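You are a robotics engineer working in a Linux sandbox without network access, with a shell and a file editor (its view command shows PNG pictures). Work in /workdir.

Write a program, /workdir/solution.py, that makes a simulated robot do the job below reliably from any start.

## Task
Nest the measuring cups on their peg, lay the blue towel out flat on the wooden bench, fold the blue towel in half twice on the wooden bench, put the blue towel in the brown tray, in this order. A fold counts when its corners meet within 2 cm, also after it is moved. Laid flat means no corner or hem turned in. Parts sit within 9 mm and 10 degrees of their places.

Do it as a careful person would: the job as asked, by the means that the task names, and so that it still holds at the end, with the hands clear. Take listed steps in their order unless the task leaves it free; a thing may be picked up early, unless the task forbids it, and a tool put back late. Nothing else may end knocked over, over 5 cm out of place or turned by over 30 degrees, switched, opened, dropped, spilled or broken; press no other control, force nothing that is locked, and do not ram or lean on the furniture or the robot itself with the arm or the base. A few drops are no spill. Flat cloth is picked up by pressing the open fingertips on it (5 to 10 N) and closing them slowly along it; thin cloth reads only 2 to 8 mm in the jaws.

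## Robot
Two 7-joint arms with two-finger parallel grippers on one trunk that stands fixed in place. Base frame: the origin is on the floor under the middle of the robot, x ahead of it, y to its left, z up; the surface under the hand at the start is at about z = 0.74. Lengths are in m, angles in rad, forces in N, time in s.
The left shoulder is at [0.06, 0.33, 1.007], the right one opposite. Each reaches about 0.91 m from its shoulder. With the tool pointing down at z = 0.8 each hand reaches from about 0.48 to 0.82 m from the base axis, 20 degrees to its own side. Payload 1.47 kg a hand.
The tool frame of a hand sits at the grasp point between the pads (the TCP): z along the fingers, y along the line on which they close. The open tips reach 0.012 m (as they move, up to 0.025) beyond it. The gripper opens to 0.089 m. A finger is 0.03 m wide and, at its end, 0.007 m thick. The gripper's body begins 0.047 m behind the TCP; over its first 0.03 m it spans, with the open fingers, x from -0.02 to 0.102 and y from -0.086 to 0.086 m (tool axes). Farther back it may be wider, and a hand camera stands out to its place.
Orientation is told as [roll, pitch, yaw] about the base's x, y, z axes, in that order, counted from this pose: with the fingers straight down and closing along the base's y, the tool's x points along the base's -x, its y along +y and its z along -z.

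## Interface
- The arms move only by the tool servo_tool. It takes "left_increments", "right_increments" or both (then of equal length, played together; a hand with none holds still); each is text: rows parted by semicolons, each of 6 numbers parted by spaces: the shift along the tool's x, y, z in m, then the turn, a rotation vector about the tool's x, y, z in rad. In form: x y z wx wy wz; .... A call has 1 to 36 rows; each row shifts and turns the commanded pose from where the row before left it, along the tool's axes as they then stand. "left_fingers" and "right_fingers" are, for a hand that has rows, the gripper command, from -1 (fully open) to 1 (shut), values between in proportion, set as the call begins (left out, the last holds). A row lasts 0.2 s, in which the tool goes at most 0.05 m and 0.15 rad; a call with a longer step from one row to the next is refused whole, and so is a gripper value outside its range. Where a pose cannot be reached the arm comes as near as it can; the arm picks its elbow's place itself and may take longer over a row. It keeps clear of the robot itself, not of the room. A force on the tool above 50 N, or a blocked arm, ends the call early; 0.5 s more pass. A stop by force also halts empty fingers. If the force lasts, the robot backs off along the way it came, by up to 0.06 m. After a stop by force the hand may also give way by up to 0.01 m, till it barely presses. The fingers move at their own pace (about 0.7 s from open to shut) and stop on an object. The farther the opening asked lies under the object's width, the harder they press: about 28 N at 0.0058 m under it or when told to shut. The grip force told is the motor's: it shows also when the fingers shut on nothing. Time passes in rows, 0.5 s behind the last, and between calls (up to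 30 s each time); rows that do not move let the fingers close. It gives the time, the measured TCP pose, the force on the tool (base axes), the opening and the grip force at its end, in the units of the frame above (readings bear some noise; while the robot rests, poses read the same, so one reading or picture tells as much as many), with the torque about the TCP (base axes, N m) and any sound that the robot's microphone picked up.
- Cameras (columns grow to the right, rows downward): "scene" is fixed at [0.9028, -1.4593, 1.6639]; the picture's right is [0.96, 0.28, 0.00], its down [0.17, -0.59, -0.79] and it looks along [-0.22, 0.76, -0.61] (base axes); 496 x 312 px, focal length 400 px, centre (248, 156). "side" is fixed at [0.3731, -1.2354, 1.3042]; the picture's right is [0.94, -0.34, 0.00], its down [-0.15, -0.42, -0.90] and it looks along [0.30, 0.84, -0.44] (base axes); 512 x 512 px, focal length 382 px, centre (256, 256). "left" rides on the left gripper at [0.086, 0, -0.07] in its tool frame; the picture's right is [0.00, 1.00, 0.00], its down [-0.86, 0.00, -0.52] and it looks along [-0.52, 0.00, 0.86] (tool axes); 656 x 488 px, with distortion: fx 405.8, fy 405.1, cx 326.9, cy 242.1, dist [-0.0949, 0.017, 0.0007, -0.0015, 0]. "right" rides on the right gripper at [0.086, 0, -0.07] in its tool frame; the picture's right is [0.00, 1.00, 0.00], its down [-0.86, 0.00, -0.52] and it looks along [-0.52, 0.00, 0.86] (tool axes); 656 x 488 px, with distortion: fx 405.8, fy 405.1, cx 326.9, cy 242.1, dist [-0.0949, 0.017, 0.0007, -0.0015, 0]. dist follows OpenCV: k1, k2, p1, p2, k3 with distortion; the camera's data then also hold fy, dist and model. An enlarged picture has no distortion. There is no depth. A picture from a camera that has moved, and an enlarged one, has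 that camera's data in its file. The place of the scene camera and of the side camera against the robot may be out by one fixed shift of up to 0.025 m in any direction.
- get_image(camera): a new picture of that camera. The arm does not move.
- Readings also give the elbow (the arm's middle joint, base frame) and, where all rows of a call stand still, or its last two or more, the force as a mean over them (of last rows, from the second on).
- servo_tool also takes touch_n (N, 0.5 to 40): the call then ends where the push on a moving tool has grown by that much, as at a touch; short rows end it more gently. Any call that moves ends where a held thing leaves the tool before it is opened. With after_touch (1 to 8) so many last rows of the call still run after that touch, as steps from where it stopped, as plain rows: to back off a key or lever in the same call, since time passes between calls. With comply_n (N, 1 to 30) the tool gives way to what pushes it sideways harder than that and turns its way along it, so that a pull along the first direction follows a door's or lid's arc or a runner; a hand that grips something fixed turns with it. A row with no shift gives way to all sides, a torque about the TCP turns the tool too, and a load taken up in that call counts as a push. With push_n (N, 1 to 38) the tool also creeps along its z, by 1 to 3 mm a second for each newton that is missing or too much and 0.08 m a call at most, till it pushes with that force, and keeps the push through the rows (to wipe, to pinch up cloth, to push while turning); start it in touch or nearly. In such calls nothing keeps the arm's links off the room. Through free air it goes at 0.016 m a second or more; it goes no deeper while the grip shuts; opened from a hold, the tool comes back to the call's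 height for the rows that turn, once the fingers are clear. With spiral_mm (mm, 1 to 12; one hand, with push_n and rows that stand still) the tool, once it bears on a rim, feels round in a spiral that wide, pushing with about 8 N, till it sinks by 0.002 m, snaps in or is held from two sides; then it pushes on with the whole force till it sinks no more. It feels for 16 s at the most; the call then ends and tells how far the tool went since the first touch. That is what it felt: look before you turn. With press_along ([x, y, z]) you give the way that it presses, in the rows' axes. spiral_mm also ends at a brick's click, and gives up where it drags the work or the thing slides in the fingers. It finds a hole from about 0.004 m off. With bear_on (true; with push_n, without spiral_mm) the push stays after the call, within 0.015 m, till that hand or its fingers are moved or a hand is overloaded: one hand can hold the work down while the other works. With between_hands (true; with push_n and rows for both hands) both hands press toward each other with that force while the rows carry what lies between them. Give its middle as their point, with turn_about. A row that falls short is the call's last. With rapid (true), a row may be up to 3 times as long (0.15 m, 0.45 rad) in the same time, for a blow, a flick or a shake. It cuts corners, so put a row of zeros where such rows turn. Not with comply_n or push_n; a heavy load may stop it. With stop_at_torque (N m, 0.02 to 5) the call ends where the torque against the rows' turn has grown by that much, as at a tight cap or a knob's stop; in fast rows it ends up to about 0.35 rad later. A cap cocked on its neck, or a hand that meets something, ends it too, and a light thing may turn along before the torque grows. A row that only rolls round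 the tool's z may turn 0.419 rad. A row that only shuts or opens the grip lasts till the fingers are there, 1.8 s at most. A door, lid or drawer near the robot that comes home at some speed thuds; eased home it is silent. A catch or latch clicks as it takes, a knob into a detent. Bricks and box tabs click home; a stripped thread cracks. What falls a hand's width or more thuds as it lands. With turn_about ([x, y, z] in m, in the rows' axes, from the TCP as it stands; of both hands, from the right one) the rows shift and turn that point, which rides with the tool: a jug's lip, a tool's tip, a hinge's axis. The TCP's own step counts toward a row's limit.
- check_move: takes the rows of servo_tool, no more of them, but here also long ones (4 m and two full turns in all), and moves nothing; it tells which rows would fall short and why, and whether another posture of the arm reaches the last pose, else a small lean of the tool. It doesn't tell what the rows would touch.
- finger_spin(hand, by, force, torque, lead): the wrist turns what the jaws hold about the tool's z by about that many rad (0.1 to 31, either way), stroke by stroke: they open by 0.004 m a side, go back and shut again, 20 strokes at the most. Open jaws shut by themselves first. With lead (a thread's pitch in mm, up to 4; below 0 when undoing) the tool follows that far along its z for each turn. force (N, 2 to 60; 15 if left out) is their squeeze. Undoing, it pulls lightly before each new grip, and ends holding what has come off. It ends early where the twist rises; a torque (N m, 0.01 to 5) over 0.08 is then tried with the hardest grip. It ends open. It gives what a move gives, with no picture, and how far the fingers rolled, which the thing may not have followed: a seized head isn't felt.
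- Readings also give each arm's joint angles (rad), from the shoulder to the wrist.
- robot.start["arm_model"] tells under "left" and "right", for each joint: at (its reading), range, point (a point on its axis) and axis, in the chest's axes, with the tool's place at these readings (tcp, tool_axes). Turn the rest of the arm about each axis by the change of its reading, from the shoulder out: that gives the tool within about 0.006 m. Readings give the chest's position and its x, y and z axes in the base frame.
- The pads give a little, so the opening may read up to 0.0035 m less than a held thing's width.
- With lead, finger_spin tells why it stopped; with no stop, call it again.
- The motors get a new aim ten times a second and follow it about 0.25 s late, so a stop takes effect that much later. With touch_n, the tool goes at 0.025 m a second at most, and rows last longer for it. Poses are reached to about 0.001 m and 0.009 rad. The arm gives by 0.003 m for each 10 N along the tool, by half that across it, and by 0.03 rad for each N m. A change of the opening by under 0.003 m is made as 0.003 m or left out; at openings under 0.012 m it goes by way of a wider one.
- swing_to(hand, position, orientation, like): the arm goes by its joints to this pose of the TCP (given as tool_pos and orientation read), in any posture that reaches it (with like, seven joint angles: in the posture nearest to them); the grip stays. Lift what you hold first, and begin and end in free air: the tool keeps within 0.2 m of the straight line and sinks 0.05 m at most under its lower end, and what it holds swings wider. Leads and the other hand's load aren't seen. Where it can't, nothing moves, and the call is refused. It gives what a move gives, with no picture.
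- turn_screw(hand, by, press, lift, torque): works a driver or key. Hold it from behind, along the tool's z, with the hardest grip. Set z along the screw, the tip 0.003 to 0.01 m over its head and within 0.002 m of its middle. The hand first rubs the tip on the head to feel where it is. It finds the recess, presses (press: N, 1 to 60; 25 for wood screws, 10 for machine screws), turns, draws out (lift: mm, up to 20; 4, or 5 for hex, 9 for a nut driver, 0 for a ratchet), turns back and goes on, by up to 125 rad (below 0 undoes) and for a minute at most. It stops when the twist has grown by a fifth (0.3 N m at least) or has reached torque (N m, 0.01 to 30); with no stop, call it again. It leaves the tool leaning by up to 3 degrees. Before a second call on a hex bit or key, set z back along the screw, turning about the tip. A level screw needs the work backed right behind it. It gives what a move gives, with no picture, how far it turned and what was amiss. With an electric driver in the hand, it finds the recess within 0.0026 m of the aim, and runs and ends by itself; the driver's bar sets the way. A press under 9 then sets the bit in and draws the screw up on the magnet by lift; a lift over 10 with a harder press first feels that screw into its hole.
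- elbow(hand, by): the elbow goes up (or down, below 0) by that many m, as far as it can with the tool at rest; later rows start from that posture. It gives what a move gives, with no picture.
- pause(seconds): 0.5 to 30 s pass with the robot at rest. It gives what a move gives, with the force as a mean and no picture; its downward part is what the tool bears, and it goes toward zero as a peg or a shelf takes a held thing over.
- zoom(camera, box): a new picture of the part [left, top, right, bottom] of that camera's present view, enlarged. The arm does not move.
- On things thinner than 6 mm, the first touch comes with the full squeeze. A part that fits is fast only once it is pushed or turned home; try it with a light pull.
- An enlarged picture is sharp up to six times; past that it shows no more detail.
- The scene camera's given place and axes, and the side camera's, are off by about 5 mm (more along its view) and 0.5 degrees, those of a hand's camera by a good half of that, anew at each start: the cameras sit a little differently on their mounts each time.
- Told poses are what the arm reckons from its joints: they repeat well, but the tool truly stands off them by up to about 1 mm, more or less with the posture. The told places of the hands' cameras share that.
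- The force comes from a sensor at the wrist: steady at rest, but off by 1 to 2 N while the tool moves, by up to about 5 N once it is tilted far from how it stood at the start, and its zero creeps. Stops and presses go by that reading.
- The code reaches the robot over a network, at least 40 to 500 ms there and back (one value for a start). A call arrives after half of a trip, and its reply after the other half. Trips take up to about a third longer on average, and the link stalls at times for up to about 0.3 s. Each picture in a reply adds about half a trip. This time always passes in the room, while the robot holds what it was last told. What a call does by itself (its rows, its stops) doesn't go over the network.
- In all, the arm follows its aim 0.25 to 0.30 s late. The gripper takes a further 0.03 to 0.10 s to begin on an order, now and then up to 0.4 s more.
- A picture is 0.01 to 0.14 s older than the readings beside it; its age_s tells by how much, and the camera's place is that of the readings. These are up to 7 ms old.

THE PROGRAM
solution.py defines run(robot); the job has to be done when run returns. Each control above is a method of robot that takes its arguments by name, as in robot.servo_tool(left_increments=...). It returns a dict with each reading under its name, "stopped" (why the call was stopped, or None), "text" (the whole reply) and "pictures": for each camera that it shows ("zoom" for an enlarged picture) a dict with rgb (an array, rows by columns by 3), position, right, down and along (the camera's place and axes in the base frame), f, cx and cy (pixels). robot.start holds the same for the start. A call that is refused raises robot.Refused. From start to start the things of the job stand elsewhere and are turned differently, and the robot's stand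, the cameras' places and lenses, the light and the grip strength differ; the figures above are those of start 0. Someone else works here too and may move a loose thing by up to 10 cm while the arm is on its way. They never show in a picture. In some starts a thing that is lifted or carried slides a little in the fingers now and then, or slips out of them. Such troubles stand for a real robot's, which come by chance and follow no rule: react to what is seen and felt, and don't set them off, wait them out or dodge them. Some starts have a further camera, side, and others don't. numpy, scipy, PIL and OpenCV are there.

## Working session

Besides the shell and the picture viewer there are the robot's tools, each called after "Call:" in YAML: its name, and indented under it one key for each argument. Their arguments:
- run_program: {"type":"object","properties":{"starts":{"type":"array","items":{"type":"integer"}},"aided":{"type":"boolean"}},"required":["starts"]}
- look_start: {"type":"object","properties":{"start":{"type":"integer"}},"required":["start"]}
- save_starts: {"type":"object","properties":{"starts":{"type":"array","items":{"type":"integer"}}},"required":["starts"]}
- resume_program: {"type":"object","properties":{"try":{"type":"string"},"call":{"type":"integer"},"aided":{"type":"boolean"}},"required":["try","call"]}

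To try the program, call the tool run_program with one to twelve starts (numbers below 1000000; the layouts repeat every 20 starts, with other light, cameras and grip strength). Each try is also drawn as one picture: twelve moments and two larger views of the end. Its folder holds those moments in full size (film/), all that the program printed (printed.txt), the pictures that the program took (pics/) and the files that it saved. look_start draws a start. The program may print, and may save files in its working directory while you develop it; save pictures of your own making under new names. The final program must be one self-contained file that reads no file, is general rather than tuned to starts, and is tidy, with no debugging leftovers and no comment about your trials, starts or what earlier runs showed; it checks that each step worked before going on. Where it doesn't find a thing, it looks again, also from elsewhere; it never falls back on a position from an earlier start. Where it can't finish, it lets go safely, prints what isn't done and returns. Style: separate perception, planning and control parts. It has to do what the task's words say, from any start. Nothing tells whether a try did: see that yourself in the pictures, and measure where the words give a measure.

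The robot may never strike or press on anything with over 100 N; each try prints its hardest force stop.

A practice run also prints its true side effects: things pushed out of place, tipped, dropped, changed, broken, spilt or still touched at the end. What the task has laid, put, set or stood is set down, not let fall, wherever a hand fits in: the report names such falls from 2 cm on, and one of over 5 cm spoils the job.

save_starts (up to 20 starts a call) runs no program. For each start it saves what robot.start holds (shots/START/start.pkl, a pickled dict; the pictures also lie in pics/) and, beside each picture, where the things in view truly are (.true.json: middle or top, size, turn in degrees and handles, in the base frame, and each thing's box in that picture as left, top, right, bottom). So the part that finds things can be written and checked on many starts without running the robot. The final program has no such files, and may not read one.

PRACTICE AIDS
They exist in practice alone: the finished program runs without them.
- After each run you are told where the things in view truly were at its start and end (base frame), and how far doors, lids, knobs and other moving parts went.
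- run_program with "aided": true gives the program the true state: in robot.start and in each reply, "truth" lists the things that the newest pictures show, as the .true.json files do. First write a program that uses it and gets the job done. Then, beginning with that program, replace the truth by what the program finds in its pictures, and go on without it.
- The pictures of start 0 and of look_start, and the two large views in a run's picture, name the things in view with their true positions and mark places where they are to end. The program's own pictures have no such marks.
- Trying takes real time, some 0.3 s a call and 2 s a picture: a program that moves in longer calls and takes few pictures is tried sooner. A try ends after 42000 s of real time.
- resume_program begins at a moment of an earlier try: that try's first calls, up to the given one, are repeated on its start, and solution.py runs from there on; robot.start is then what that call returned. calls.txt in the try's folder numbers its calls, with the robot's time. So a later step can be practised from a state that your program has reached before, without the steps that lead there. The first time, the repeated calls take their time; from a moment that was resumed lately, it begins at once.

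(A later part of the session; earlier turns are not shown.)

```bash
cd /workdir && cat sum.sh && ./sum.sh 035 0 1 2 5 6 7 | cut -c1-220
```

```text
#!/bin/bash
# usage: sum.sh RUN starts...
r=$1; shift
for s in "$@"; do echo "=== $s"; grep -v '^#' runs/${r}_start$s/log.txt | sed -n '/^CUPS/,$p' | grep -v "TOWEL\|QUAD\|SHAKEN\|RESULT\|SCENE" | sed -E -e 's/^LOOK ([0-9]+) call ([0-9]+) t=([0-9]+) held \[\] area ([0-9.]+) open ([0-9.]+).*/\nL\1 c\2 t\3 open \5/' -e "s/  PINCH \{'left': /P /; s/, 'right': /\//; s/\}//" -e 's/  SPAN ([0-9.]+).*/S\1/' -e 's/ best .* faces/ f/; s/ took.*//; s/ACTION//' | tr '\n' '|' | sed -e 's/||/\n/g' -e 's/|/ /g' | cut -c1-220; echo; done
=== 0
CUPS False STYLE {'side': 0.02, 'two': 0, 'tent': 0.08, 'scoop': 0.22
L1 c132 t196 open 0.22  blind 0.99 f [-1, -1] lean [np.float64(0.0), np.float64(0.0)] P 0.0068/0.004 [23.0, 27.4] S0.272
L2 c150 t238 open 0.44  edge -0.11 f [1, 1] lean [np.float64(0.0), np.float64(0.0)] P 0.0032/0.0027 [27.5, 8.3] S0.33
L3 c166 t277 open 0.85  hem -0.81 f [1, 1] lean [np.float64(0.0), np.float64(0.0)] P 0.0032/0.0024 [7.4, 8.0] S0.289
L4 c180 t315 open 0.76  smooth far [array([148.,   7.]), array([155.,   8.])]
L5 c187 t334 open 1.0   CORNERS [[2, 5, 0], [6, 2, 7], [1, 0, 0], [0, 3, 0]] near [0, 3]  smooth near [array([-8., -2.]), array([-2.,  1.])]
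L6 c194 t349 open 1.0   CORNERS [[1, 5, 0], [6, 3, 7], [1, 1, 0], [0, 1, 0]] near [0, 3]  fold1 P 0.0027/0.0027 [11.2, 8.5]   PEEK 1 hang [ 0.226 -0.114  0.779] [[-15, -168, 39], [3, -161, 37], [11, 168, 34], [2, 160, 42
L7 c212 t387 open 0.51 ERR fold1 pairs [ 1. -2.  1.] [ 1. -6.  2.] max4 339 flat4 339 top 0.747 [[1, -168, 1], [0, -166, 0], [-1, 170, 0], [0, 164, 2]]  fold2 {'side': 0.02, 'two': 0, 'tent': 0.08, 'scoop': 0.22   SHOT 1
L8 c238 t433 open 0.26 ERR fold2 pairs [ 6. -2. -2.] [16.  0.  4.] max4 31 flat4 31 top 0.764 [[13, -4, 0], [7, -2, 2], [-18, 3, 0], [-2, 3, 4]]  carry [ 0.573 -0.119] [0.998 0.057]   PINCH 0.0036   SHOT 3 scooped [[0.43
L9 c255 t462 open 0.26 ERR tray pairs [-2. -2. -3.] [ -2. -12.  -1.] max4 21 flat4 21 top 0.773 [[-5, -7, 6], [-3, -5, 9], [5, 12, 12], [3, -1, 11]]  none  trail (0.40 -0.51) #3@36   PINCH {'right': 0.0027 [7.0]
L10 c268 t498 open 0.39  blind 0.97 f [1, 1] lean [np.float64(0.0), np.float64(0.0)] P 0.0024/0.002 [5.8, 27.5] S0.275
L11 c286 t543 open 0.43  edge 0.19 f [-1, -1] lean [np.float64(0.0), np.float64(0.0)] P 0.0027/0.0024 [12.4, 4.8] S0.335
L12 c302 t583 open 0.82  hem -0.97 f [1, 1] lean [np.float64(0.0), np.float64(0.0)] P 0.0052/0.0027 [17.7, 23.3] S0.262
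L13 c316 t613 open 0.7  smooth far [array([143.,  11.]), array([155.,   6.])]
L14 c323 t634 open 0.94   CORNERS [[4, -1, 0], [45, 5, 0], [-63, 34, 0], [8, 6, 6]] near [1, 2]  hem -0.93 f [1, 1] lean [np.float64(0.0), np.float64(0.0)] P 0.0016/0.0024 [2.2, 27.4] S0.298
L15 c342 t677 open 0.37  blind 0.66 f [1, 1] lean [np.float64(0.0), np.float64(0.0)] P 0.0024/0.0024 [8.7, 4.1] S0.211 

=== 1
CUPS True STYLE {'side': 0.02, 'two': 1, 'tent': 0.08, 'scoop': 0.22
L1 c104 t176 open 0.29  blind 0.90 f [1, 1] lean [np.float64(0.0), np.float64(0.0)] P 0.0027/0.0129 [24.3, 22.0] S0.165
L2 c121 t217 open 0.4  edge 0.24 f [-1, -1] lean [np.float64(0.0), np.float64(0.0)] P 0.0023/0.0042 [23.0, 4.7] S0.202
L3 c138 t263 open 0.52  edge -0.26 f [1, 1] lean [np.float64(0.0), np.float64(0.0)] P 0.0023/0.0019 [10.2, 24.2] S0.281
L4 c155 t307 open 0.65  hem -0.53 f [-1, -1] lean [np.float64(0.0), np.float64(0.0)] P 0.0019/0.0019 [24.6, 23.8] S0.296
L5 c174 t358 open 0.94   CORNERS [[4, -1, 0], [27, 24, 15], [-1, 9, 8], [21, 29, 0]] near [1, 2]  hem -0.63 f [1, 1] lean [np.float64(0.0), np.float64(0.0)] P 0.0023/0.0015 [24.1, 24.0] S0.296
L6 c189 t392 open 0.76  smooth far [array([155.,  13.]), array([158.,  12.])]
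L7 c196 t412 open 1.0   CORNERS [[2, -3, 0], [20, 12, 21], [1, 10, 5], [4, 6, 0]] near [1, 2]  smooth near [array([-7., -2.]), array([-3.,  1.])]
L8 c203 t428 open 1.0   CORNERS [[5, -4, 0], [20, 13, 23], [1, 10, 5], [4, 6, 0]] near [1, 2]  hem -0.86 f [1, 1] lean [np.float64(0.0), np.float64(0.0)] P 0.0015/0.0015 [24.0, 23.9] S0.297
L9 c219 t461 open 0.47  edge -0.07 f [1, 1] lean [np.float64(0.0), np.float64(0.0)] P 0.0042/0.003 [5.0, 4.5] S0.268
L10 c238 t510 open 0.55  hem -0.89 f [1, 1] lean [np.float64(0.0), np.float64(0.0)] P 0.0023/0.0023 [24.3, 23.8] S0.296
L11 c253 t550 open 0.75  smooth far [array([152.,  12.]), array([154.,  11.])]
L12 c263 t575 open 1.0   CORNERS [[-2, 9, 0], [19, 17, 22], [3, -2, 2], [-4, -2, 0]] near [0, 3]  smooth near [array([-7., -2.]), array([-3.,  1.])]
L13 c270 t590 open 1.0   CORNERS [[-3, 9, 0], [19, 17, 22], [3, -2, 2], [-4, -4, 0]] near [0, 3]  fold1 P 0.0023/0.0023 [24.4, 23.6]   PEEK 1 hang [ 0.218 -0.025  0.78 ] [[-11, -169, 38], [13, -156, 43], [-1, 167, 34], [
L14 c289 t628 open 0.51 ERR fold1 pairs [ 1. -2.  1.] [-2. -2.  1.] max4 337 flat4 337 top 0.748 [[0, -168, 1], [-1, -166, 0], [1, 168, 0], [-1, 166, 1]]  fold2 {'side': 0.02, 'two': 1, 'tent': 0.08, 'scoop': 0.22   SHOT
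L15 c316 t678 open 0.32 ERR fold2 pairs [ 104. -130.  -18.] [  99. -178.  -18.] max4 216 flat4 215 top 0.77 [[58, -80, 0], [-46, 50, 18], [-55, 104, 18], [44, -74, 0]]  edge -0.16 f [-1, -1] lean [np.float64(0.0), np.flo

=== 2
CUPS True STYLE {'side': 0.02, 'two': 0, 'tent': 0.05, 'scoop': 0.22
L1 c119 t182 open 0.27  blind 0.86 f [-1, -1] lean [np.float64(0.0), np.float64(0.0)] P 0.0037/0.0048 [27.8, 9.7] S0.31
L2 c135 t221 open 0.42  edge -0.06 f [1, 1] lean [np.float64(0.0), np.float64(0.0)] P 0.0044/0.0028 [27.8, 5.4] S0.201
L3 c151 t263 open 0.45  hem -0.94 f [1, 1] lean [np.float64(0.0), np.float64(0.0)] P 0.0028/0.0023 [6.3, 7.0] S0.291
L4 c167 t301 open 0.78  smooth far [array([138.,  -4.]), array([149.,  -7.])]
L5 c176 t325 open 1.0   CORNERS [[3, 4, 0], [3, 0, 11], [-1, 3, 0], [2, 6, 0]] near [0, 3]  smooth near [array([-9., -3.]), array([-1.,  3.])]
L6 c183 t339 open 1.0   CORNERS [[1, 4, 0], [4, 1, 12], [0, 4, 0], [0, 4, 0]] near [0, 3]  fold1 P 0.0032/0.0028 [4.3, 13.1]   PEEK 1 hang [ 0.183 -0.092  0.777] [[-15, -169, 37], [6, -156, 35], [6, 170, 33], [2, 156, 39
L7 c201 t376 open 0.51 ERR fold1 pairs [ 2. -3.  1.] [ 1. -6.  2.] max4 340 flat4 340 top 0.748 [[2, -169, 1], [0, -166, 0], [-1, 171, 0], [0, 165, 2]]  fold2 {'side': 0.02, 'two': 0, 'tent': 0.05, 'scoop': 0.22   SHOT 1
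L8 c226 t417 open 0.35 ERR fold2 pairs [ 103. -172.  -15.] [ 103. -141.  -14.] max4 201 flat4 200 top 0.773 [[52, -81, 0], [-50, 91, 15], [-52, 66, 15], [50, -75, 1]]  edge -0.16 f [-1, -1] lean [np.float64(0.0), np.floa
L9 c242 t453 open 0.37  edge -0.16 f [-1, -1] lean [np.float64(0.0), np.float64(0.0)] P 0.0044/0.006 [28.3, 16.6] S0.158
L10 c258 t494 open 0.33  blind 0.72 f [-1, -1] lean [np.float64(0.0), np.float64(0.0)] P 0.0069/0.0064 [24.0, 14.1] S0.196
L11 c274 t532 open 0.31  blind 0.59 f [-1, -1] lean [np.float64(0.0), np.float64(0.0)] P 0.0087/0.006 [21.1, 21.4] S0.187
L12 c290 t569 open 0.31  blind 0.56 f [-1, -1] lean [np.float64(0.0), np.float64(0.0)] P 0.0085/0.008 [24.1, 21.1] S0.218
L13 c306 t605 open 0.3  blind 0.65 f [-1, -1] lean [np.float64(0.0), np.float64(0.0)] P 0.0069/0.0085 [19.7, 27.4] S0.181
L14 c322 t643 open 0.32  blind 0.68 f [-1, -1] lean [np.float64(0.0), np.float64(0.0)] P 0.0071/0.0108 [24.1, 27.8] S0.189
L15 c338 t680 open 0.25  edge 0.25 f [1, 1] lean [np.float64(0.0), np.float64(0.0)] P 0.0016/0.0 [4.2, 0.0] 

=== 5
CUPS True STYLE {'side': 0.02, 'two': 1, 'tent': 0.08, 'scoop': 0.5
L1 c134 t214 open 0.29  blind 0.95 f [1, 1] lean [np.float64(0.0), np.float64(0.0)] P 0.0023/0.0049 [23.0, 6.1] S0.186
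L2 c151 t254 open 0.46  blind 0.71 f [1, 1] lean [np.float64(0.0), np.float64(0.0)] P 0.0029/0.0049 [23.1, 3.8] S0.227
L3 c168 t296 open 0.49  blind 0.68 f [1, 1] lean [np.float64(0.0), np.float64(0.0)] P 0.0049/0.0049 [4.8, 22.7] S0.213
L4 c185 t338 open 0.41  blind 0.58 f [-1, -1] lean [np.float64(0.0), np.float64(0.0)] P 0.0032/0.0041 [8.6, 5.2] S0.309
L5 c202 t384 open 0.64  blind 0.66 f [-1, -1] lean [np.float64(0.0), np.float64(0.0)] P 0.0023/0.0032 [22.9, 5.6] S0.222
L6 c219 t426 open 0.63  blind 0.55 f [1, 1] lean [np.float64(0.0), np.float64(0.0)] P 0.0023/0.0029 [21.8, 22.8] S0.328
L7 c236 t467 open 0.81  hem -0.95 f [1, 1] lean [np.float64(0.0), np.float64(0.0)] P 0.0023/0.0029 [22.9, 3.9] S0.296
L8 c251 t506 open 0.76  smooth far [array([149.,  -0.]), array([151.,  -1.])]
L9 c258 t524 open 1.0   CORNERS [[1, 5, 0], [1, 1, 0], [4, 2, 2], [19, 21, 0]] near [1, 2]  smooth near [array([-7., -0.]), array([-3.,  0.])]
L10 c265 t539 open 1.0   CORNERS [[1, 5, 0], [0, 2, 0], [3, 1, 2], [18, 22, 0]] near [1, 2]  hem -0.94 f [1, 1] lean [np.float64(0.0), np.float64(0.0)] P 0.0029/0.0023 [7.0, 22.9] S0.295
L11 c280 t573 open 0.79  smooth far [array([130.,  -1.]), array([132.,   2.])]
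L12 c287 t591 open 0.98   CORNERS [[1, 3, 0], [0, 3, 1], [4, 2, 0], [18, 21, 0]] near [1, 2]  smooth near [array([-8., -1.]), array([-2.,  1.])]
L13 c294 t606 open 1.0   CORNERS [[0, 4, 0], [1, 2, 0], [2, 2, 0], [18, 21, 0]] near [1, 2]  fold1 P 0.0023/0.0023 [23.0, 23.1]   PEEK 1 hang [ 0.168 -0.065  0.781] [[6, 163, 36], [5, 159, 38], [-5, -174, 37], [-5, -149,
L14 c313 t642 open 0.51 ERR fold1 pairs [ 1.  3. -1.] [15. 22.  2.] max4 338 flat4 338 top 0.749 [[-4, 164, 3], [-5, 161, 4], [-4, -174, 0], [11, -152, 2]]  fold2 {'side': 0.02, 'two': 1, 'tent': 0.08, 'scoop': 0.5   SHO
L15 c340 t692 open 0.26 ERR fold2 pairs [-6.  2. -1.] [ 0. 26.  1.] max4 26 flat4 26 top 0.756 [[-8, -4, 4], [-2, -6, 5], [4, -9, 0], [4, 18, 1]]  carry [ 0.525 -0.076] [0.997 0.071]   PINCH 0.0052   SHOT 3 scooped [[0.3
L16 c357 t720 open 0.26 ERR tray pairs [-2.  3. -1.] [22.  2.  0.] max4 23 flat4 22 top 0.764 [[-3, 4, 22], [-1, 1, 23], [-9, -3, 6], [13, -1, 6]]  hem -0.80 f [1, 1] lean [np.float64(0.15), np.float64(0.0)] P 0.0023/0.0

=== 6
CUPS True STYLE {'side': 0.02, 'two': 0, 'tent': 0.05, 'scoop': 0.5
L1 c92 t153 open 0.26  blind 0.92 f [-1, -1] lean [np.float64(0.0), np.float64(0.0)] P 0.0048/0.0121 [27.9, 25.6] S0.331
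L2 c108 t196 open 0.42  edge -0.10 f [1, 1] lean [np.float64(0.0), np.float64(0.0)] P 0.0027/0.0027 [3.4, 12.7] S0.199
L3 c124 t240 open 0.59  hem -0.90 f [1, 1] lean [np.float64(0.0), np.float64(0.0)] P 0.0032/0.0027 [4.3, 6.5] S0.295
L4 c138 t278 open 0.8  smooth far [array([130.,   0.]), array([132.,   1.])]
L5 c147 t302 open 1.0   CORNERS [[6, 2, 0], [1, 4, 8], [-6, 0, 0], [4, 1, 0]] near [0, 3]  smooth near [array([-6., -1.]), array([-4.,  0.])]
L6 c154 t316 open 1.0   CORNERS [[5, 2, 0], [1, 2, 8], [-5, 2, 0], [2, 1, 0]] near [0, 3]  fold1 P 0.0027/0.0027 [6.4, 7.9]   PEEK 1 hang [ 0.189 -0.052  0.778] [[-13, -170, 38], [10, -160, 39], [6, 167, 32], [-3, 163, 3
L7 c172 t356 open 0.51 ERR fold1 pairs [ 0. -2.  2.] [ 0. -4.  2.] max4 340 flat4 340 top 0.746 [[1, -169, 2], [1, -167, 0], [-1, 170, 0], [-1, 166, 2]]  fold2 {'side': 0.02, 'two': 0, 'tent': 0.05, 'scoop': 0.5   SHOT 1
L8 c199 t403 open 0.25 ERR fold2 pairs [ 32. -22.   1.] [2. 5. 1.] max4 39 flat4 39 top 0.769 [[23, -14, 1], [-9, 8, 0], [-9, 1, 2], [-7, 6, 3]]  carry [ 0.516 -0.058] [ 1. -0.]   PINCH 0.0041   SHOT 3 scooped [[0.387, -
L9 c216 t434 open 0.27 ERR tray pairs [-17. -23.  -2.] [ 2. -6.  1.] max4 29 flat4 29 top 0.774 [[-10, -16, 6], [7, 7, 8], [1, 7, 10], [3, 1, 11]]  blind 1.90 f [1, 1] lean [np.float64(0.3), np.float64(0.0)] P 0.002/0.00
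L10 c232 t481 open 0.44  edge -0.16 f [-1, -1] lean [np.float64(0.0), np.float64(0.0)] P 0.0024/0.0027 [5.5, 4.8] S0.336
L11 c248 t522 open 0.74  edge -0.21 f [-1, -1] lean [np.float64(0.0), np.float64(0.0)] P 0.0024/0.0 [7.9, 23.0]
L12 c257 t547 open 0.72  edge -0.16 f [1, 1] lean [np.float64(0.0), np.float64(0.0)] P 0.0024/0.0027 [7.2, 9.4] S0.261
L13 c273 t589 open 0.64  hem -0.93 f [1, 1] lean [np.float64(0.0), np.float64(0.0)] P 0.0024/0.0027 [10.2, 9.2] S0.294
L14 c287 t630 open 0.8  smooth far [array([133.,   0.]), array([133.,   0.])]
L15 c296 t654 open 1.0   CORNERS [[-2, -1, 0], [9, 5, 10], [5, 2, 2], [29, 35, 0]] near [1, 2]  hem -0.94 f [1, 1] lean [np.float64(0.0), np.float64(0.0)] P 0.0027/0.0027 [9.3, 6.9] S0.295 

=== 7
CUPS True STYLE {'side': 0.02, 'two': 1, 'tent': 0.05, 'scoop': 0.5
L1 c102 t161 open 0.24  blind 1.24 f [-1, -1] lean [np.float64(0.0), np.float64(0.0)] P 0.0041/0.003 [6.5, 27.5] S0.256
L2 c119 t204 open 0.46  edge -0.02 f [1, 1] lean [np.float64(0.0), np.float64(0.0)] P 0.0107/0.0022 [28.0, 27.8] S0.191
L3 c136 t245 open 0.6  hem -0.89 f [1, 1] lean [np.float64(0.0), np.float64(0.0)] P 0.0022/0.0019 [27.6, 27.9] S0.285
L4 c151 t287 open 0.8  smooth far [array([129.,   0.]), array([134.,  -1.])]
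L5 c160 t309 open 0.99   CORNERS [[7, 4, 0], [1, 0, 0], [-3, 0, 0], [6, 4, 2]] near [0, 3]  smooth near [array([-7., -2.]), array([-3.,  2.])]
L6 c167 t324 open 1.0   CORNERS [[4, 5, 0], [1, 0, 0], [-1, 2, 0], [4, 4, 2]] near [0, 3]  fold1 P 0.0022/0.003 [28.3, 7.5]   PEEK 1 hang [ 0.181 -0.085  0.779] [[-8, -169, 39], [7, -163, 36], [13, 167, 35], [-12, 164, 4
L7 c186 t365 open 0.51 ERR fold1 pairs [ 1. -5.  2.] [-2. -7.  3.] max4 341 flat4 341 top 0.751 [[-2, -170, 3], [-3, -165, 1], [3, 171, 0], [1, 164, 3]]  fold2 {'side': 0.02, 'two': 1, 'tent': 0.05, 'scoop': 0.5   SHOT 1
L8 c213 t412 open 0.26 ERR fold2 pairs [ 6. -2.  0.] [20. -7. -3.] max4 22 flat4 22 top 0.756 [[1, 3, 0], [-6, 5, 0], [-8, 0, 7], [13, -7, 4]]  carry [ 0.52  -0.091] [1.    0.031]   PINCH 0.0104   SHOT 3 scooped [[0.357,
L9 c230 t442 open 0.27 ERR tray pairs [ -1.  -1. -12.] [-13. -29. -12.] max4 35 flat4 34 top 0.77 [[5, 7, 6], [6, 8, 18], [1, 8, 24], [-12, -21, 12]]  none  trail (0.35 -0.51) #3@119   PINCH {'right': 0.0007 [28.1]
L10 c240 t466 open 0.27  edge 1.56 f [1, 1] lean [np.float64(0.3), np.float64(0.0)] P 0.0033/0.0019 [28.2, 28.1] S0.153
L11 c262 t519 open 0.32  edge 0.02 f [-1, -1] lean [np.float64(0.0), np.float64(0.0)] P 0.003/0.0044 [5.4, 28.1] S0.176
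L12 c279 t560 open 0.5  edge -0.25 f [1, 1] lean [np.float64(0.0), np.float64(0.0)] P 0.0022/0.0044 [27.9, 4.9] S0.251
L13 c296 t602 open 0.55  hem -0.56 f [1, 1] lean [np.float64(0.0), np.float64(0.0)] P 0.0/0.0085 [22.4, 7.9]
L14 c308 t634 open 0.55  edge -0.26 f [1, 1] lean [np.float64(0.0), np.float64(0.0)] P 0.0022/0.0041 [27.8, 27.5] S0.253
L15 c325 t672 open 0.55  hem -0.27 f [-1, -1] lean [np.float64(0.0), np.float64(0.0)] P 0.0022/0.0015 [27.8, 28.2] S0.283 
```

```bash
cd /workdir && ./sum.sh 035 11 12 14 16 17 19 | cut -c1-220
```

```text
=== 11
CUPS True STYLE {'side': 0.02, 'two': 1, 'tent': 0.05, 'scoop': 0.22
L1 c92 t191 open 0.27  blind 0.88 f [1, 1] lean [np.float64(0.0), np.float64(0.0)] P 0.0032/0.0043 [3.4, 23.4] S0.172
L2 c109 t241 open 0.51  edge -0.07 f [-1, -1] lean [np.float64(0.0), np.float64(0.0)] P 0.0024/0.0027 [23.7, 23.8] S0.297
L3 c126 t291 open 0.57  hem -0.89 f [1, 1] lean [np.float64(0.0), np.float64(0.0)] P 0.0024/0.0019 [23.9, 23.8] S0.295
L4 c141 t329 open 0.75  smooth far [array([151.,   0.]), array([155.,  -3.])]
L5 c149 t352 open 0.99   CORNERS [[-4, 0, 0], [3, 1, 0], [6, 4, 0], [32, 36, 0]] near [1, 2]  hem -0.95 f [1, 1] lean [np.float64(0.0), np.float64(0.0)] P 0.0019/0.0024 [23.9, 23.9] S0.296
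L6 c164 t398 open 0.76  smooth far [array([155.,   8.]), array([155.,  10.])]
L7 c172 t420 open 1.0   CORNERS [[2, 3, 0], [-3, 9, -30], [16, 7, 0], [23, 11, 0]] near [1, 2]  edge -0.25 f [-1, -1] lean [np.float64(0.0), np.float64(0.0)] P 0.0024/0.0032 [5.6, 2.4] S0.26
L8 c189 t468 open 0.62  hem -0.42 f [-1, -1] lean [np.float64(0.07), np.float64(0.0)] P 0.0019/0.0027 [23.3, 3.9] S0.296
L9 c207 t524 open 0.85  hem -0.71 f [1, 1] lean [np.float64(0.0), np.float64(0.0)] P 0.0027/0.0 [5.3, 19.6]
L10 c217 t556 open 0.89   CORNERS [[4, 6, 0], [-7, 32, 0], [0, 0, 6], [21, 17, 0]] near [0, 3]  hem -0.48 f [-1, -1] lean [np.float64(0.0), np.float64(0.0)] P 0.0032/0.0032 [23.4, 23.4] S0.292
L11 c234 t601 open 0.84  hem -0.81 f [1, 1] lean [np.float64(0.0), np.float64(0.0)] P 0.0024/0.0027 [23.4, 5.0] S0.296
L12 c249 t643 open 0.76  smooth far [array([147.,   0.]), array([153.,   1.])]
L13 c256 t665 open 1.0   CORNERS [[4, 3, 0], [-4, 2, 3], [-4, 2, 3], [5, 3, 0]] near [0, 3]  smooth near [array([-7., -1.]), array([-3.,  1.])]
L14 c263 t682 open 1.0   CORNERS [[4, 3, 0], [-4, 3, 4], [-4, 2, 3], [5, 2, 0]] near [0, 3]  fold1 P 0.0032/0.0027 [4.5, 7.5]   PEEK 1 hang [ 0.223 -0.029  0.777] [[-7, -168, 38], [-2, -160, 34], [9, 172, 33], [-1, 156, 
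L15 c282 t735 open 0.51 ERR fold1 pairs [ 1. -3.  1.] [  0. -12.   2.] max4 342 flat4 342 top 0.753 [[-1, -169, 1], [-2, -166, 0], [1, 173, 0], [1, 161, 2]]  fold2 {'side': 0.02, 'two': 1, 'tent': 0.05, 'scoop': 0.22   S
L16 c309 t802 open 0.26 ERR fold2 pairs [ 9. -5.  0.] [11. -1.  3.] max4 11 flat4 11 top 0.755 [[5, -2, 0], [-4, 3, 0], [-5, 0, 1], [6, -1, 4]]  carry [ 0.564 -0.031] [1.   0.02]   PINCH 0.0057   SHOT 3 scooped [[0.405, 
L17 c325 t835 open 0.26 ERR tray pairs [ 1. -8.  0.] [ 3. -8.  2.] max4 9 flat4 9 top 0.761 [[1, -4, 6], [0, 4, 6], [-2, 4, 8], [1, -4, 10]]  edge 1.36 f [-1, -1] lean [np.float64(0.3), np.float64(0.0)] P 0.0073/0.0076 [

=== 12
CUPS True STYLE {'side': 0.02, 'two': 0, 'tent': 0.08, 'scoop': 0.5
L1 c92 t148 open 0.3  blind 1.10 f [-1, -1] lean [np.float64(0.0), np.float64(0.0)] P 0.0027/0.0031 [3.2, 19.8] S0.335
L2 c110 t197 open 0.47  edge 0.23 f [1, 1] lean [np.float64(0.0), np.float64(0.0)] P 0.0023/0.0023 [19.4, 20.1] S0.282
L3 c126 t232 open 0.74  hem -0.52 f [-1, -1] lean [np.float64(0.0), np.float64(0.0)] P 0.0023/0.0016 [6.1, 19.9] S0.295
L4 c142 t270 open 0.86  hem -0.91 f [1, 1] lean [np.float64(0.0), np.float64(0.0)] P 0.0023/0.0023 [19.7, 19.8] S0.296
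L5 c156 t310 open 0.8  smooth far [array([145.,  -9.]), array([142., -10.])]
L6 c163 t328 open 1.0   CORNERS [[0, 3, 4], [-3, 11, 8], [4, 6, 0], [5, -1, 9]] near [1, 2]  smooth near [array([ 1., -0.]), array([-11.,   3.])]
L7 c172 t348 open 1.0   CORNERS [[0, 4, 4], [-10, 12, 2], [7, 4, 0], [3, 0, 9]] near [1, 2]  hem -0.55 f [-1, -1] lean [np.float64(0.0), np.float64(0.0)] P 0.0/0.0023 [16.6, 2.5]
L8 c183 t376 open 0.98   CORNERS [[5, 2, 10], [8, 7, 11], [0, 6, 0], [2, 8, 9]] near [1, 2]  edge -0.25 f [1, 1] lean [np.float64(0.0), np.float64(0.0)] P 0.0023/0.0027 [5.4, 5.4] S0.283
L9 c199 t421 open 0.77  hem -0.88 f [1, 1] lean [np.float64(0.0), np.float64(0.0)] P 0.0027/0.0027 [20.1, 7.5] S0.296
L10 c215 t465 open 0.8  smooth far [array([132.,   1.]), array([135.,  -1.])]
L11 c222 t483 open 1.0   CORNERS [[4, 1, 1], [3, 1, 9], [-3, 4, 0], [7, 11, 10]] near [0, 3]  smooth near [array([-5., -1.]), array([-5.,  2.])]
L12 c229 t499 open 1.0   CORNERS [[3, 2, 1], [4, 1, 9], [-2, 3, 0], [6, 10, 10]] near [0, 3]  fold1 P 0.0023/0.0031 [19.3, 3.8]   PEEK 1 hang [ 0.175 -0.053  0.777] [[0, 168, 38], [13, 161, 36], [-4, -169, 33], [-9, -161
L13 c247 t540 open 0.51 ERR fold1 pairs [0. 2. 4.] [ 3.  8. 12.] max4 339 flat4 339 top 0.753 [[-1, 168, 4], [-1, 166, 0], [-1, -171, 0], [2, -163, 12]]  fold2 {'side': 0.02, 'two': 0, 'tent': 0.08, 'scoop': 0.5   SHOT 1
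L14 c274 t591 open 0.26 ERR fold2 pairs [10. -5.  9.] [13.  2.  0.] max4 19 flat4 15 top 0.76 [[6, -5, 11], [-4, 0, 2], [-8, 1, 0], [5, 3, 0]]  carry [ 0.525 -0.06 ] [0.995 0.101]   PINCH 0.0047   SHOT 3 scooped [[0.376,
L15 c291 t622 open 0.27 ERR tray pairs [ -5. -15.   6.] [ 1. -6. -1.] max4 19 flat4 18 top 0.768 [[-4, -11, 15], [1, 4, 9], [1, 6, 7], [2, 0, 6]]  none  trail (0.51 -0.54) #0@232   PINCH {'right': 0.0008 [0.0]
L16 c306 t664 open 0.26  none  trail (0.34 -0.45) #0@31   PINCH {'right': 0.0031 [2.1] 

=== 14
CUPS True STYLE {'side': 0.02, 'two': 0, 'tent': 0.05, 'scoop': 0.5
L1 c105 t209 open 0.32  blind 0.87 f [1, 1] lean [np.float64(0.0), np.float64(0.0)] P 0.0024/0.0036 [8.6, 20.7] S0.14
L2 c121 t254 open 0.56  edge -0.23 f [-1, -1] lean [np.float64(0.0), np.float64(0.0)] P 0.0056/0.0024 [12.4, 2.4] S0.264
L3 c137 t295 open 0.63  blind 0.60 f [1, 1] lean [np.float64(0.0), np.float64(0.0)] P 0.0056/0.0024 [14.2, 21.2] S0.276
L4 c153 t332 open 0.7  blind 0.50 f [-1, -1] lean [np.float64(0.0), np.float64(0.0)] P 0.0024/0.004 [6.2, 6.0] S0.279
L5 c171 t381 open 0.69  blind 0.58 f [-1, -1] lean [np.float64(0.0), np.float64(0.0)] P 0.0124/0.0036 [20.9, 20.3] S0.248
L6 c187 t424 open 0.59  blind 0.66 f [-1, -1] lean [np.float64(0.0), np.float64(0.0)] P 0.0027/0.004 [20.9, 21.0] S0.219
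L7 c203 t468 open 0.59  edge -0.20 f [1, 1] lean [np.float64(0.0), np.float64(0.0)] P 0.0036/0.0027 [4.0, 7.1] S0.337
L8 c219 t518 open 0.67  hem -0.91 f [1, 1] lean [np.float64(0.0), np.float64(0.0)] P 0.0024/0.0027 [20.8, 7.3] S0.267
L9 c233 t557 open 0.8  smooth far [array([128.,   6.]), array([134.,  -1.])]
L10 c240 t578 open 1.0   CORNERS [[1, 5, 0], [14, 3, 8], [-1, 2, 0], [2, 0, 2]] near [0, 3]  smooth near [array([-6., -0.]), array([-4., -0.])]
L11 c247 t595 open 1.0   CORNERS [[1, 6, 0], [14, 5, 10], [0, 1, 0], [2, 1, 3]] near [0, 3]  hem -0.94 f [1, 1] lean [np.float64(0.0), np.float64(0.0)] P 0.0016/0.0032 [20.4, 3.4] S0.295
L12 c261 t635 open 0.81  smooth far [array([133.,   2.]), array([135.,   4.])]
L13 c268 t655 open 1.0   CORNERS [[3, 4, 0], [4, 7, 16], [-2, 1, 0], [3, 2, 5]] near [0, 3]  smooth near [array([-7., -2.]), array([-3.,  1.])]
L14 c275 t672 open 1.0   CORNERS [[1, 5, 0], [5, 9, 18], [0, 2, 0], [2, 1, 6]] near [0, 3]  fold1 P 0.0032/0.0027 [4.2, 9.6]   PEEK 1 hang [0.181 0.04  0.776] [[-8, -170, 35], [5, -159, 38], [9, 168, 33], [-5, 161, 32]] 
L15 c293 t716 open 0.5 ERR fold1 pairs [ 0. -4.  1.] [-2. -5.  6.] max4 340 flat4 340 top 0.75 [[-1, -170, 1], [-1, -166, 0], [2, 170, 0], [0, 165, 6]]  fold2 {'side': 0.02, 'two': 0, 'tent': 0.05, 'scoop': 0.5   SHOT 1 
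L16 c318 t769 open 0.25 ERR fold2 pairs [ 2.  0. -2.] [18.  0.  4.] max4 20 flat4 19 top 0.767 [[-3, 3, 0], [-5, 3, 2], [-5, -4, 4], [13, -4, 8]]  carry [0.519 0.029] [ 1. -0.]   PINCH 0.006   SHOT 3 scooped [[0.357, -0.
L17 c335 t804 open 0.27 ERR tray pairs [ 1. -1. -2.] [  6. -15.   5.] max4 17 flat4 16 top 0.767 [[3, 4, 6], [2, 5, 8], [-5, 4, 9], [1, -12, 14]]  edge 0.81 f [1, 1] lean [np.float64(0.3), np.float64(0.0)] P 0.0032/0.002

=== 16
CUPS True STYLE {'side': 0.02, 'two': 0, 'tent': 0.08, 'scoop': 0.22
L1 c90 t133 open 0.31  blind 0.82 f [1, 1] lean [np.float64(0.0), np.float64(0.0)] P 0.0062/0.0039 [17.5, 10.0] S0.151
L2 c108 t175 open 0.49  edge 0.12 f [-1, -1] lean [np.float64(0.0), np.float64(0.0)] P 0.0027/0.0035 [10.2, 5.7] S0.335
L3 c124 t214 open 0.76  hem -0.55 f [-1, -1] lean [np.float64(0.0), np.float64(0.0)] P 0.002/0.0031 [27.6, 5.6] S0.281
L4 c140 t255 open 0.93   CORNERS [[4, 5, 0], [9, 8, 0], [-2, -3, 0], [10, 8, 12]] near [0, 3]  hem -0.89 f [1, 1] lean [np.float64(0.0), np.float64(0.0)] P 0.0027/0.002 [4.4, 28.1] S0.296
L5 c154 t291 open 0.8  smooth far [array([140.,   9.]), array([141.,   9.])]
L6 c161 t309 open 1.0   CORNERS [[2, 7, 0], [2, 2, 1], [2, 0, 0], [4, 5, 10]] near [0, 3]  smooth near [array([-6., -3.]), array([-4.,  2.])]
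L7 c168 t324 open 1.0   CORNERS [[1, 8, 0], [3, 3, 1], [2, 1, 0], [3, 4, 9]] near [0, 3]  fold1 P 0.0027/0.0027 [8.5, 7.5]   PEEK 1 hang [ 0.176 -0.073  0.775] [[-5, -168, 37], [-4, -163, 32], [13, 169, 35], [-6, 162, 34
L8 c186 t360 open 0.51 ERR fold1 pairs [ 2. -3.  1.] [-1. -6. 10.] max4 337 flat4 337 top 0.751 [[-1, -168, 1], [-3, -165, 0], [2, 169, 0], [1, 163, 10]]  fold2 {'side': 0.02, 'two': 0, 'tent': 0.08, 'scoop': 0.22   SHOT
L9 c211 t404 open 0.26 ERR fold2 pairs [17. -5.  0.] [ 1. 26. 10.] max4 34 flat4 32 top 0.778 [[13, -9, 0], [-4, -4, 0], [-4, -7, 1], [-3, 19, 11]]  carry [ 0.524 -0.083] [0.998 0.059]   PINCH 0.0043   SHOT 3 scooped [[0
L10 c228 t434 open 0.26 ERR tray pairs [-5. -8.  0.] [ 7. -1.  8.] max4 15 flat4 12 top 0.762 [[-5, -5, 6], [1, 3, 6], [-2, 2, 8], [6, 1, 16]]  edge 1.56 f [1, 1] lean [np.float64(0.3), np.float64(0.0)] P 0.0027/0.0023 [
L11 c244 t480 open 0.38  edge -0.19 f [-1, -1] lean [np.float64(0.0), np.float64(0.0)] P 0.0023/0.0 [3.2, 21.2]
L12 c253 t501 open 0.38  edge 0.30 f [-1, -1] lean [np.float64(0.0), np.float64(0.0)] P 0.0027/0.0027 [6.8, 5.0] S0.203
L13 c269 t542 open 0.82  hem -0.93 f [1, 1] lean [np.float64(0.0), np.float64(0.0)] P 0.0023/0.0023 [28.0, 4.1] S0.296
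L14 c283 t579 open 0.8  smooth far [array([142.,   7.]), array([146.,   5.])]
L15 c290 t598 open 1.0   CORNERS [[1, 5, 0], [17, 20, 0], [0, 1, 0], [5, 6, 11]] near [0, 3]  smooth near [array([-6., -2.]), array([-4.,  2.])]
L16 c297 t612 open 1.0   CORNERS [[1, 5, 0], [17, 20, 0], [1, 1, 0], [1, 4, 8]] near [0, 3]  hem -0.93 f [1, 1] lean [np.float64(0.0), np.float64(0.0)] P 0.0031/0.0027 [4.8, 10.8] S0.296
L17 c311 t651 open 0.82  smooth far [array([128.,  -1.]), array([132.,   1.])] 

=== 17
CUPS True STYLE {'side': 0.02, 'two': 1, 'tent': 0.08, 'scoop': 0.22
L1 c92 t152 open 0.28  blind 0.82 f [-1, -1] lean [np.float64(0.0), np.float64(0.0)] P 0.0053/0.0068 [13.9, 3.8] S0.336
L2 c109 t199 open 0.48  edge -0.17 f [1, 1] lean [np.float64(0.0), np.float64(0.0)] P 0.0041/0.0024 [2.4, 19.5] S0.221
L3 c128 t248 open 0.48  hem -0.94 f [1, 1] lean [np.float64(0.0), np.float64(0.0)] P 0.0027/0.002 [19.2, 20.0] S0.294
L4 c145 t288 open 0.79  smooth far [array([139.,  -5.]), array([142.,  -9.])]
L5 c154 t311 open 1.0   CORNERS [[2, 2, 0], [3, 7, 0], [3, -1, 0], [-2, 2, 0]] near [0, 3]  smooth near [array([-7., -0.]), array([-3.,  1.])]
L6 c161 t327 open 1.0   CORNERS [[1, 3, 0], [3, 6, 0], [4, -1, 0], [-3, 2, 0]] near [0, 3]  fold1 P 0.0032/0.0024 [3.3, 20.0]   PEEK 1 hang [ 0.189 -0.037  0.779] [[-11, -169, 41], [5, -160, 36], [8, 166, 37], [-2, 162, 
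L7 c180 t367 open 0.5 ERR fold1 pairs [ 2. -2.  1.] [-1. -3.  1.] max4 338 flat4 338 top 0.747 [[0, -169, 2], [-2, -167, 1], [1, 169, 0], [0, 166, 1]]  fold2 {'side': 0.02, 'two': 1, 'tent': 0.08, 'scoop': 0.22   SHOT 1 
L8 c207 t421 open 0.26 ERR fold2 pairs [ 4.  6. -1.] [24. -8.  7.] max4 26 flat4 25 top 0.77 [[6, 2, 0], [2, -4, 1], [-16, 5, 0], [8, -3, 7]]  carry [ 0.525 -0.049] [0.997 0.073]   PINCH 0.0036   SHOT 3 scooped [[0.381, 
L9 c224 t453 open 0.27 ERR tray pairs [ 2. -2. -1.] [-10. -15.   1.] max4 18 flat4 18 top 0.774 [[-2, -2, 6], [-4, 0, 7], [9, 9, 12], [-1, -6, 13]]  edge 1.47 f [-1, -1] lean [np.float64(0.3), np.float64(0.0)] P 0.0032/0
L10 c241 t506 open 0.25  blind 0.95 f [1, 1] lean [np.float64(0.0), np.float64(0.0)] P 0.0/0.0 [16.1, 0.0]
L11 c253 t542 open 0.26  blind 1.01 f [1, 1] lean [np.float64(0.0), np.float64(0.07)] P 0.0036/0.0024 [20.4, 19.8] S0.231
L12 c272 t590 open 0.41  edge -0.02 f [1, 1] lean [np.float64(0.0), np.float64(0.0)] P 0.0032/0.0036 [5.9, 20.0] S0.229
L13 c289 t629 open 0.57  edge -0.07 f [-1, -1] lean [np.float64(0.0), np.float64(0.0)] P 0.0024/0.0024 [7.5, 20.3] S0.237
L14 c306 t674 open 0.59  blind 0.53 f [1, 1] lean [np.float64(0.0), np.float64(0.0)] P 0.0065/0.0024 [5.3, 19.8] S0.261 

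=== 19
CUPS True STYLE {'side': 0.02, 'two': 1, 'tent': 0.05, 'scoop': 0.22
L1 c92 t138 open 0.26  blind 0.82 f [-1, -1] lean [np.float64(0.07), np.float64(0.0)] P 0.0029/0.0024 [6.1, 27.5] S0.335
L2 c109 t181 open 0.52  hem -0.93 f [1, 1] lean [np.float64(0.0), np.float64(0.0)] P 0.0019/0.0024 [27.4, 28.2] S0.295
L3 c124 t212 open 0.75  smooth far [array([155.,  13.]), array([160.,  11.])]
L4 c131 t231 open 1.0   CORNERS [[1, 0, 0], [6, 4, 18], [0, 1, 0], [0, 3, 0]] near [0, 3]  smooth near [array([-8., -1.]), array([-2.,  1.])]
L5 c138 t245 open 1.0   CORNERS [[0, -1, 0], [5, 4, 18], [1, 1, 0], [0, 3, 0]] near [0, 3]  fold1 P 0.0024/0.0024 [28.0, 27.8]   PEEK 1 hang [ 0.222 -0.055  0.778] [[-8, -172, 38], [10, -161, 38], [6, 168, 31], [-7, 164,
L6 c157 t281 open 0.5 ERR fold1 pairs [ 1. -4.  1.] [ 1. -2.  2.] max4 341 flat4 341 top 0.746 [[1, -171, 1], [-1, -167, 0], [-1, 170, 0], [1, 168, 2]]  fold2 {'side': 0.02, 'two': 1, 'tent': 0.05, 'scoop': 0.22   SHOT 1
L7 c184 t329 open 0.27 ERR fold2 pairs [ 38. -23.   0.] [10. -4.  0.] max4 44 flat4 44 top 0.767 [[26, -16, 0], [-12, 7, 0], [-12, 6, 2], [-2, 2, 2]]  carry [ 0.571 -0.057] [0.999 0.043]   PINCH 0.0029   SHOT 3 scooped [
L8 c201 t360 open 0.28 ERR tray pairs [-29. -21.  -3.] [ -2. -16.  -1.] max4 36 flat4 36 top 0.785 [[-21, -11, 6], [8, 10, 9], [7, 9, 12], [5, -7, 11]]  blind 0.89 f [-1, -1] lean [np.float64(0.3), np.float64(0.0)] P 0.0
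L9 c222 t405 open 0.39  hem -0.92 f [1, 1] lean [np.float64(0.0), np.float64(0.0)] P 0.0048/0.0 [28.2, 20.2]
L10 c232 t427 open 0.39  edge 0.08 f [1, 1] lean [np.float64(0.0), np.float64(0.0)] P 0.0032/0.004 [3.0, 3.5] S0.147
L11 c249 t466 open 0.3  edge 0.21 f [-1, -1] lean [np.float64(0.0), np.float64(0.0)] P 0.0024/0.004 [27.9, 27.8] S0.334
L12 c266 t511 open 0.37  edge -0.15 f [-1, -1] lean [np.float64(0.0), np.float64(0.0)] P 0.0/0.0036 [22.9, 27.7]
L13 c276 t534 open 0.35  edge -0.05 f [1, 1] lean [np.float64(0.0), np.float64(0.0)] P 0.0029/0.0024 [5.1, 27.7] S0.166
L14 c293 t580 open 0.37  hem -0.51 f [-1, -1] lean [np.float64(0.0), np.float64(0.0)] P 0.0043/0.0024 [27.6, 28.0] S0.277
L15 c312 t621 open 0.86  hem -0.98 f [1, 1] lean [np.float64(0.0), np.float64(0.0)] P 0.0/0.0024 [23.0, 28.4]
L16 c322 t641 open 0.87  hem -0.49 f [-1, -1] lean [np.float64(0.0), np.float64(0.0)] P 0.0036/0.0029 [5.3, 28.0] S0.291 
```

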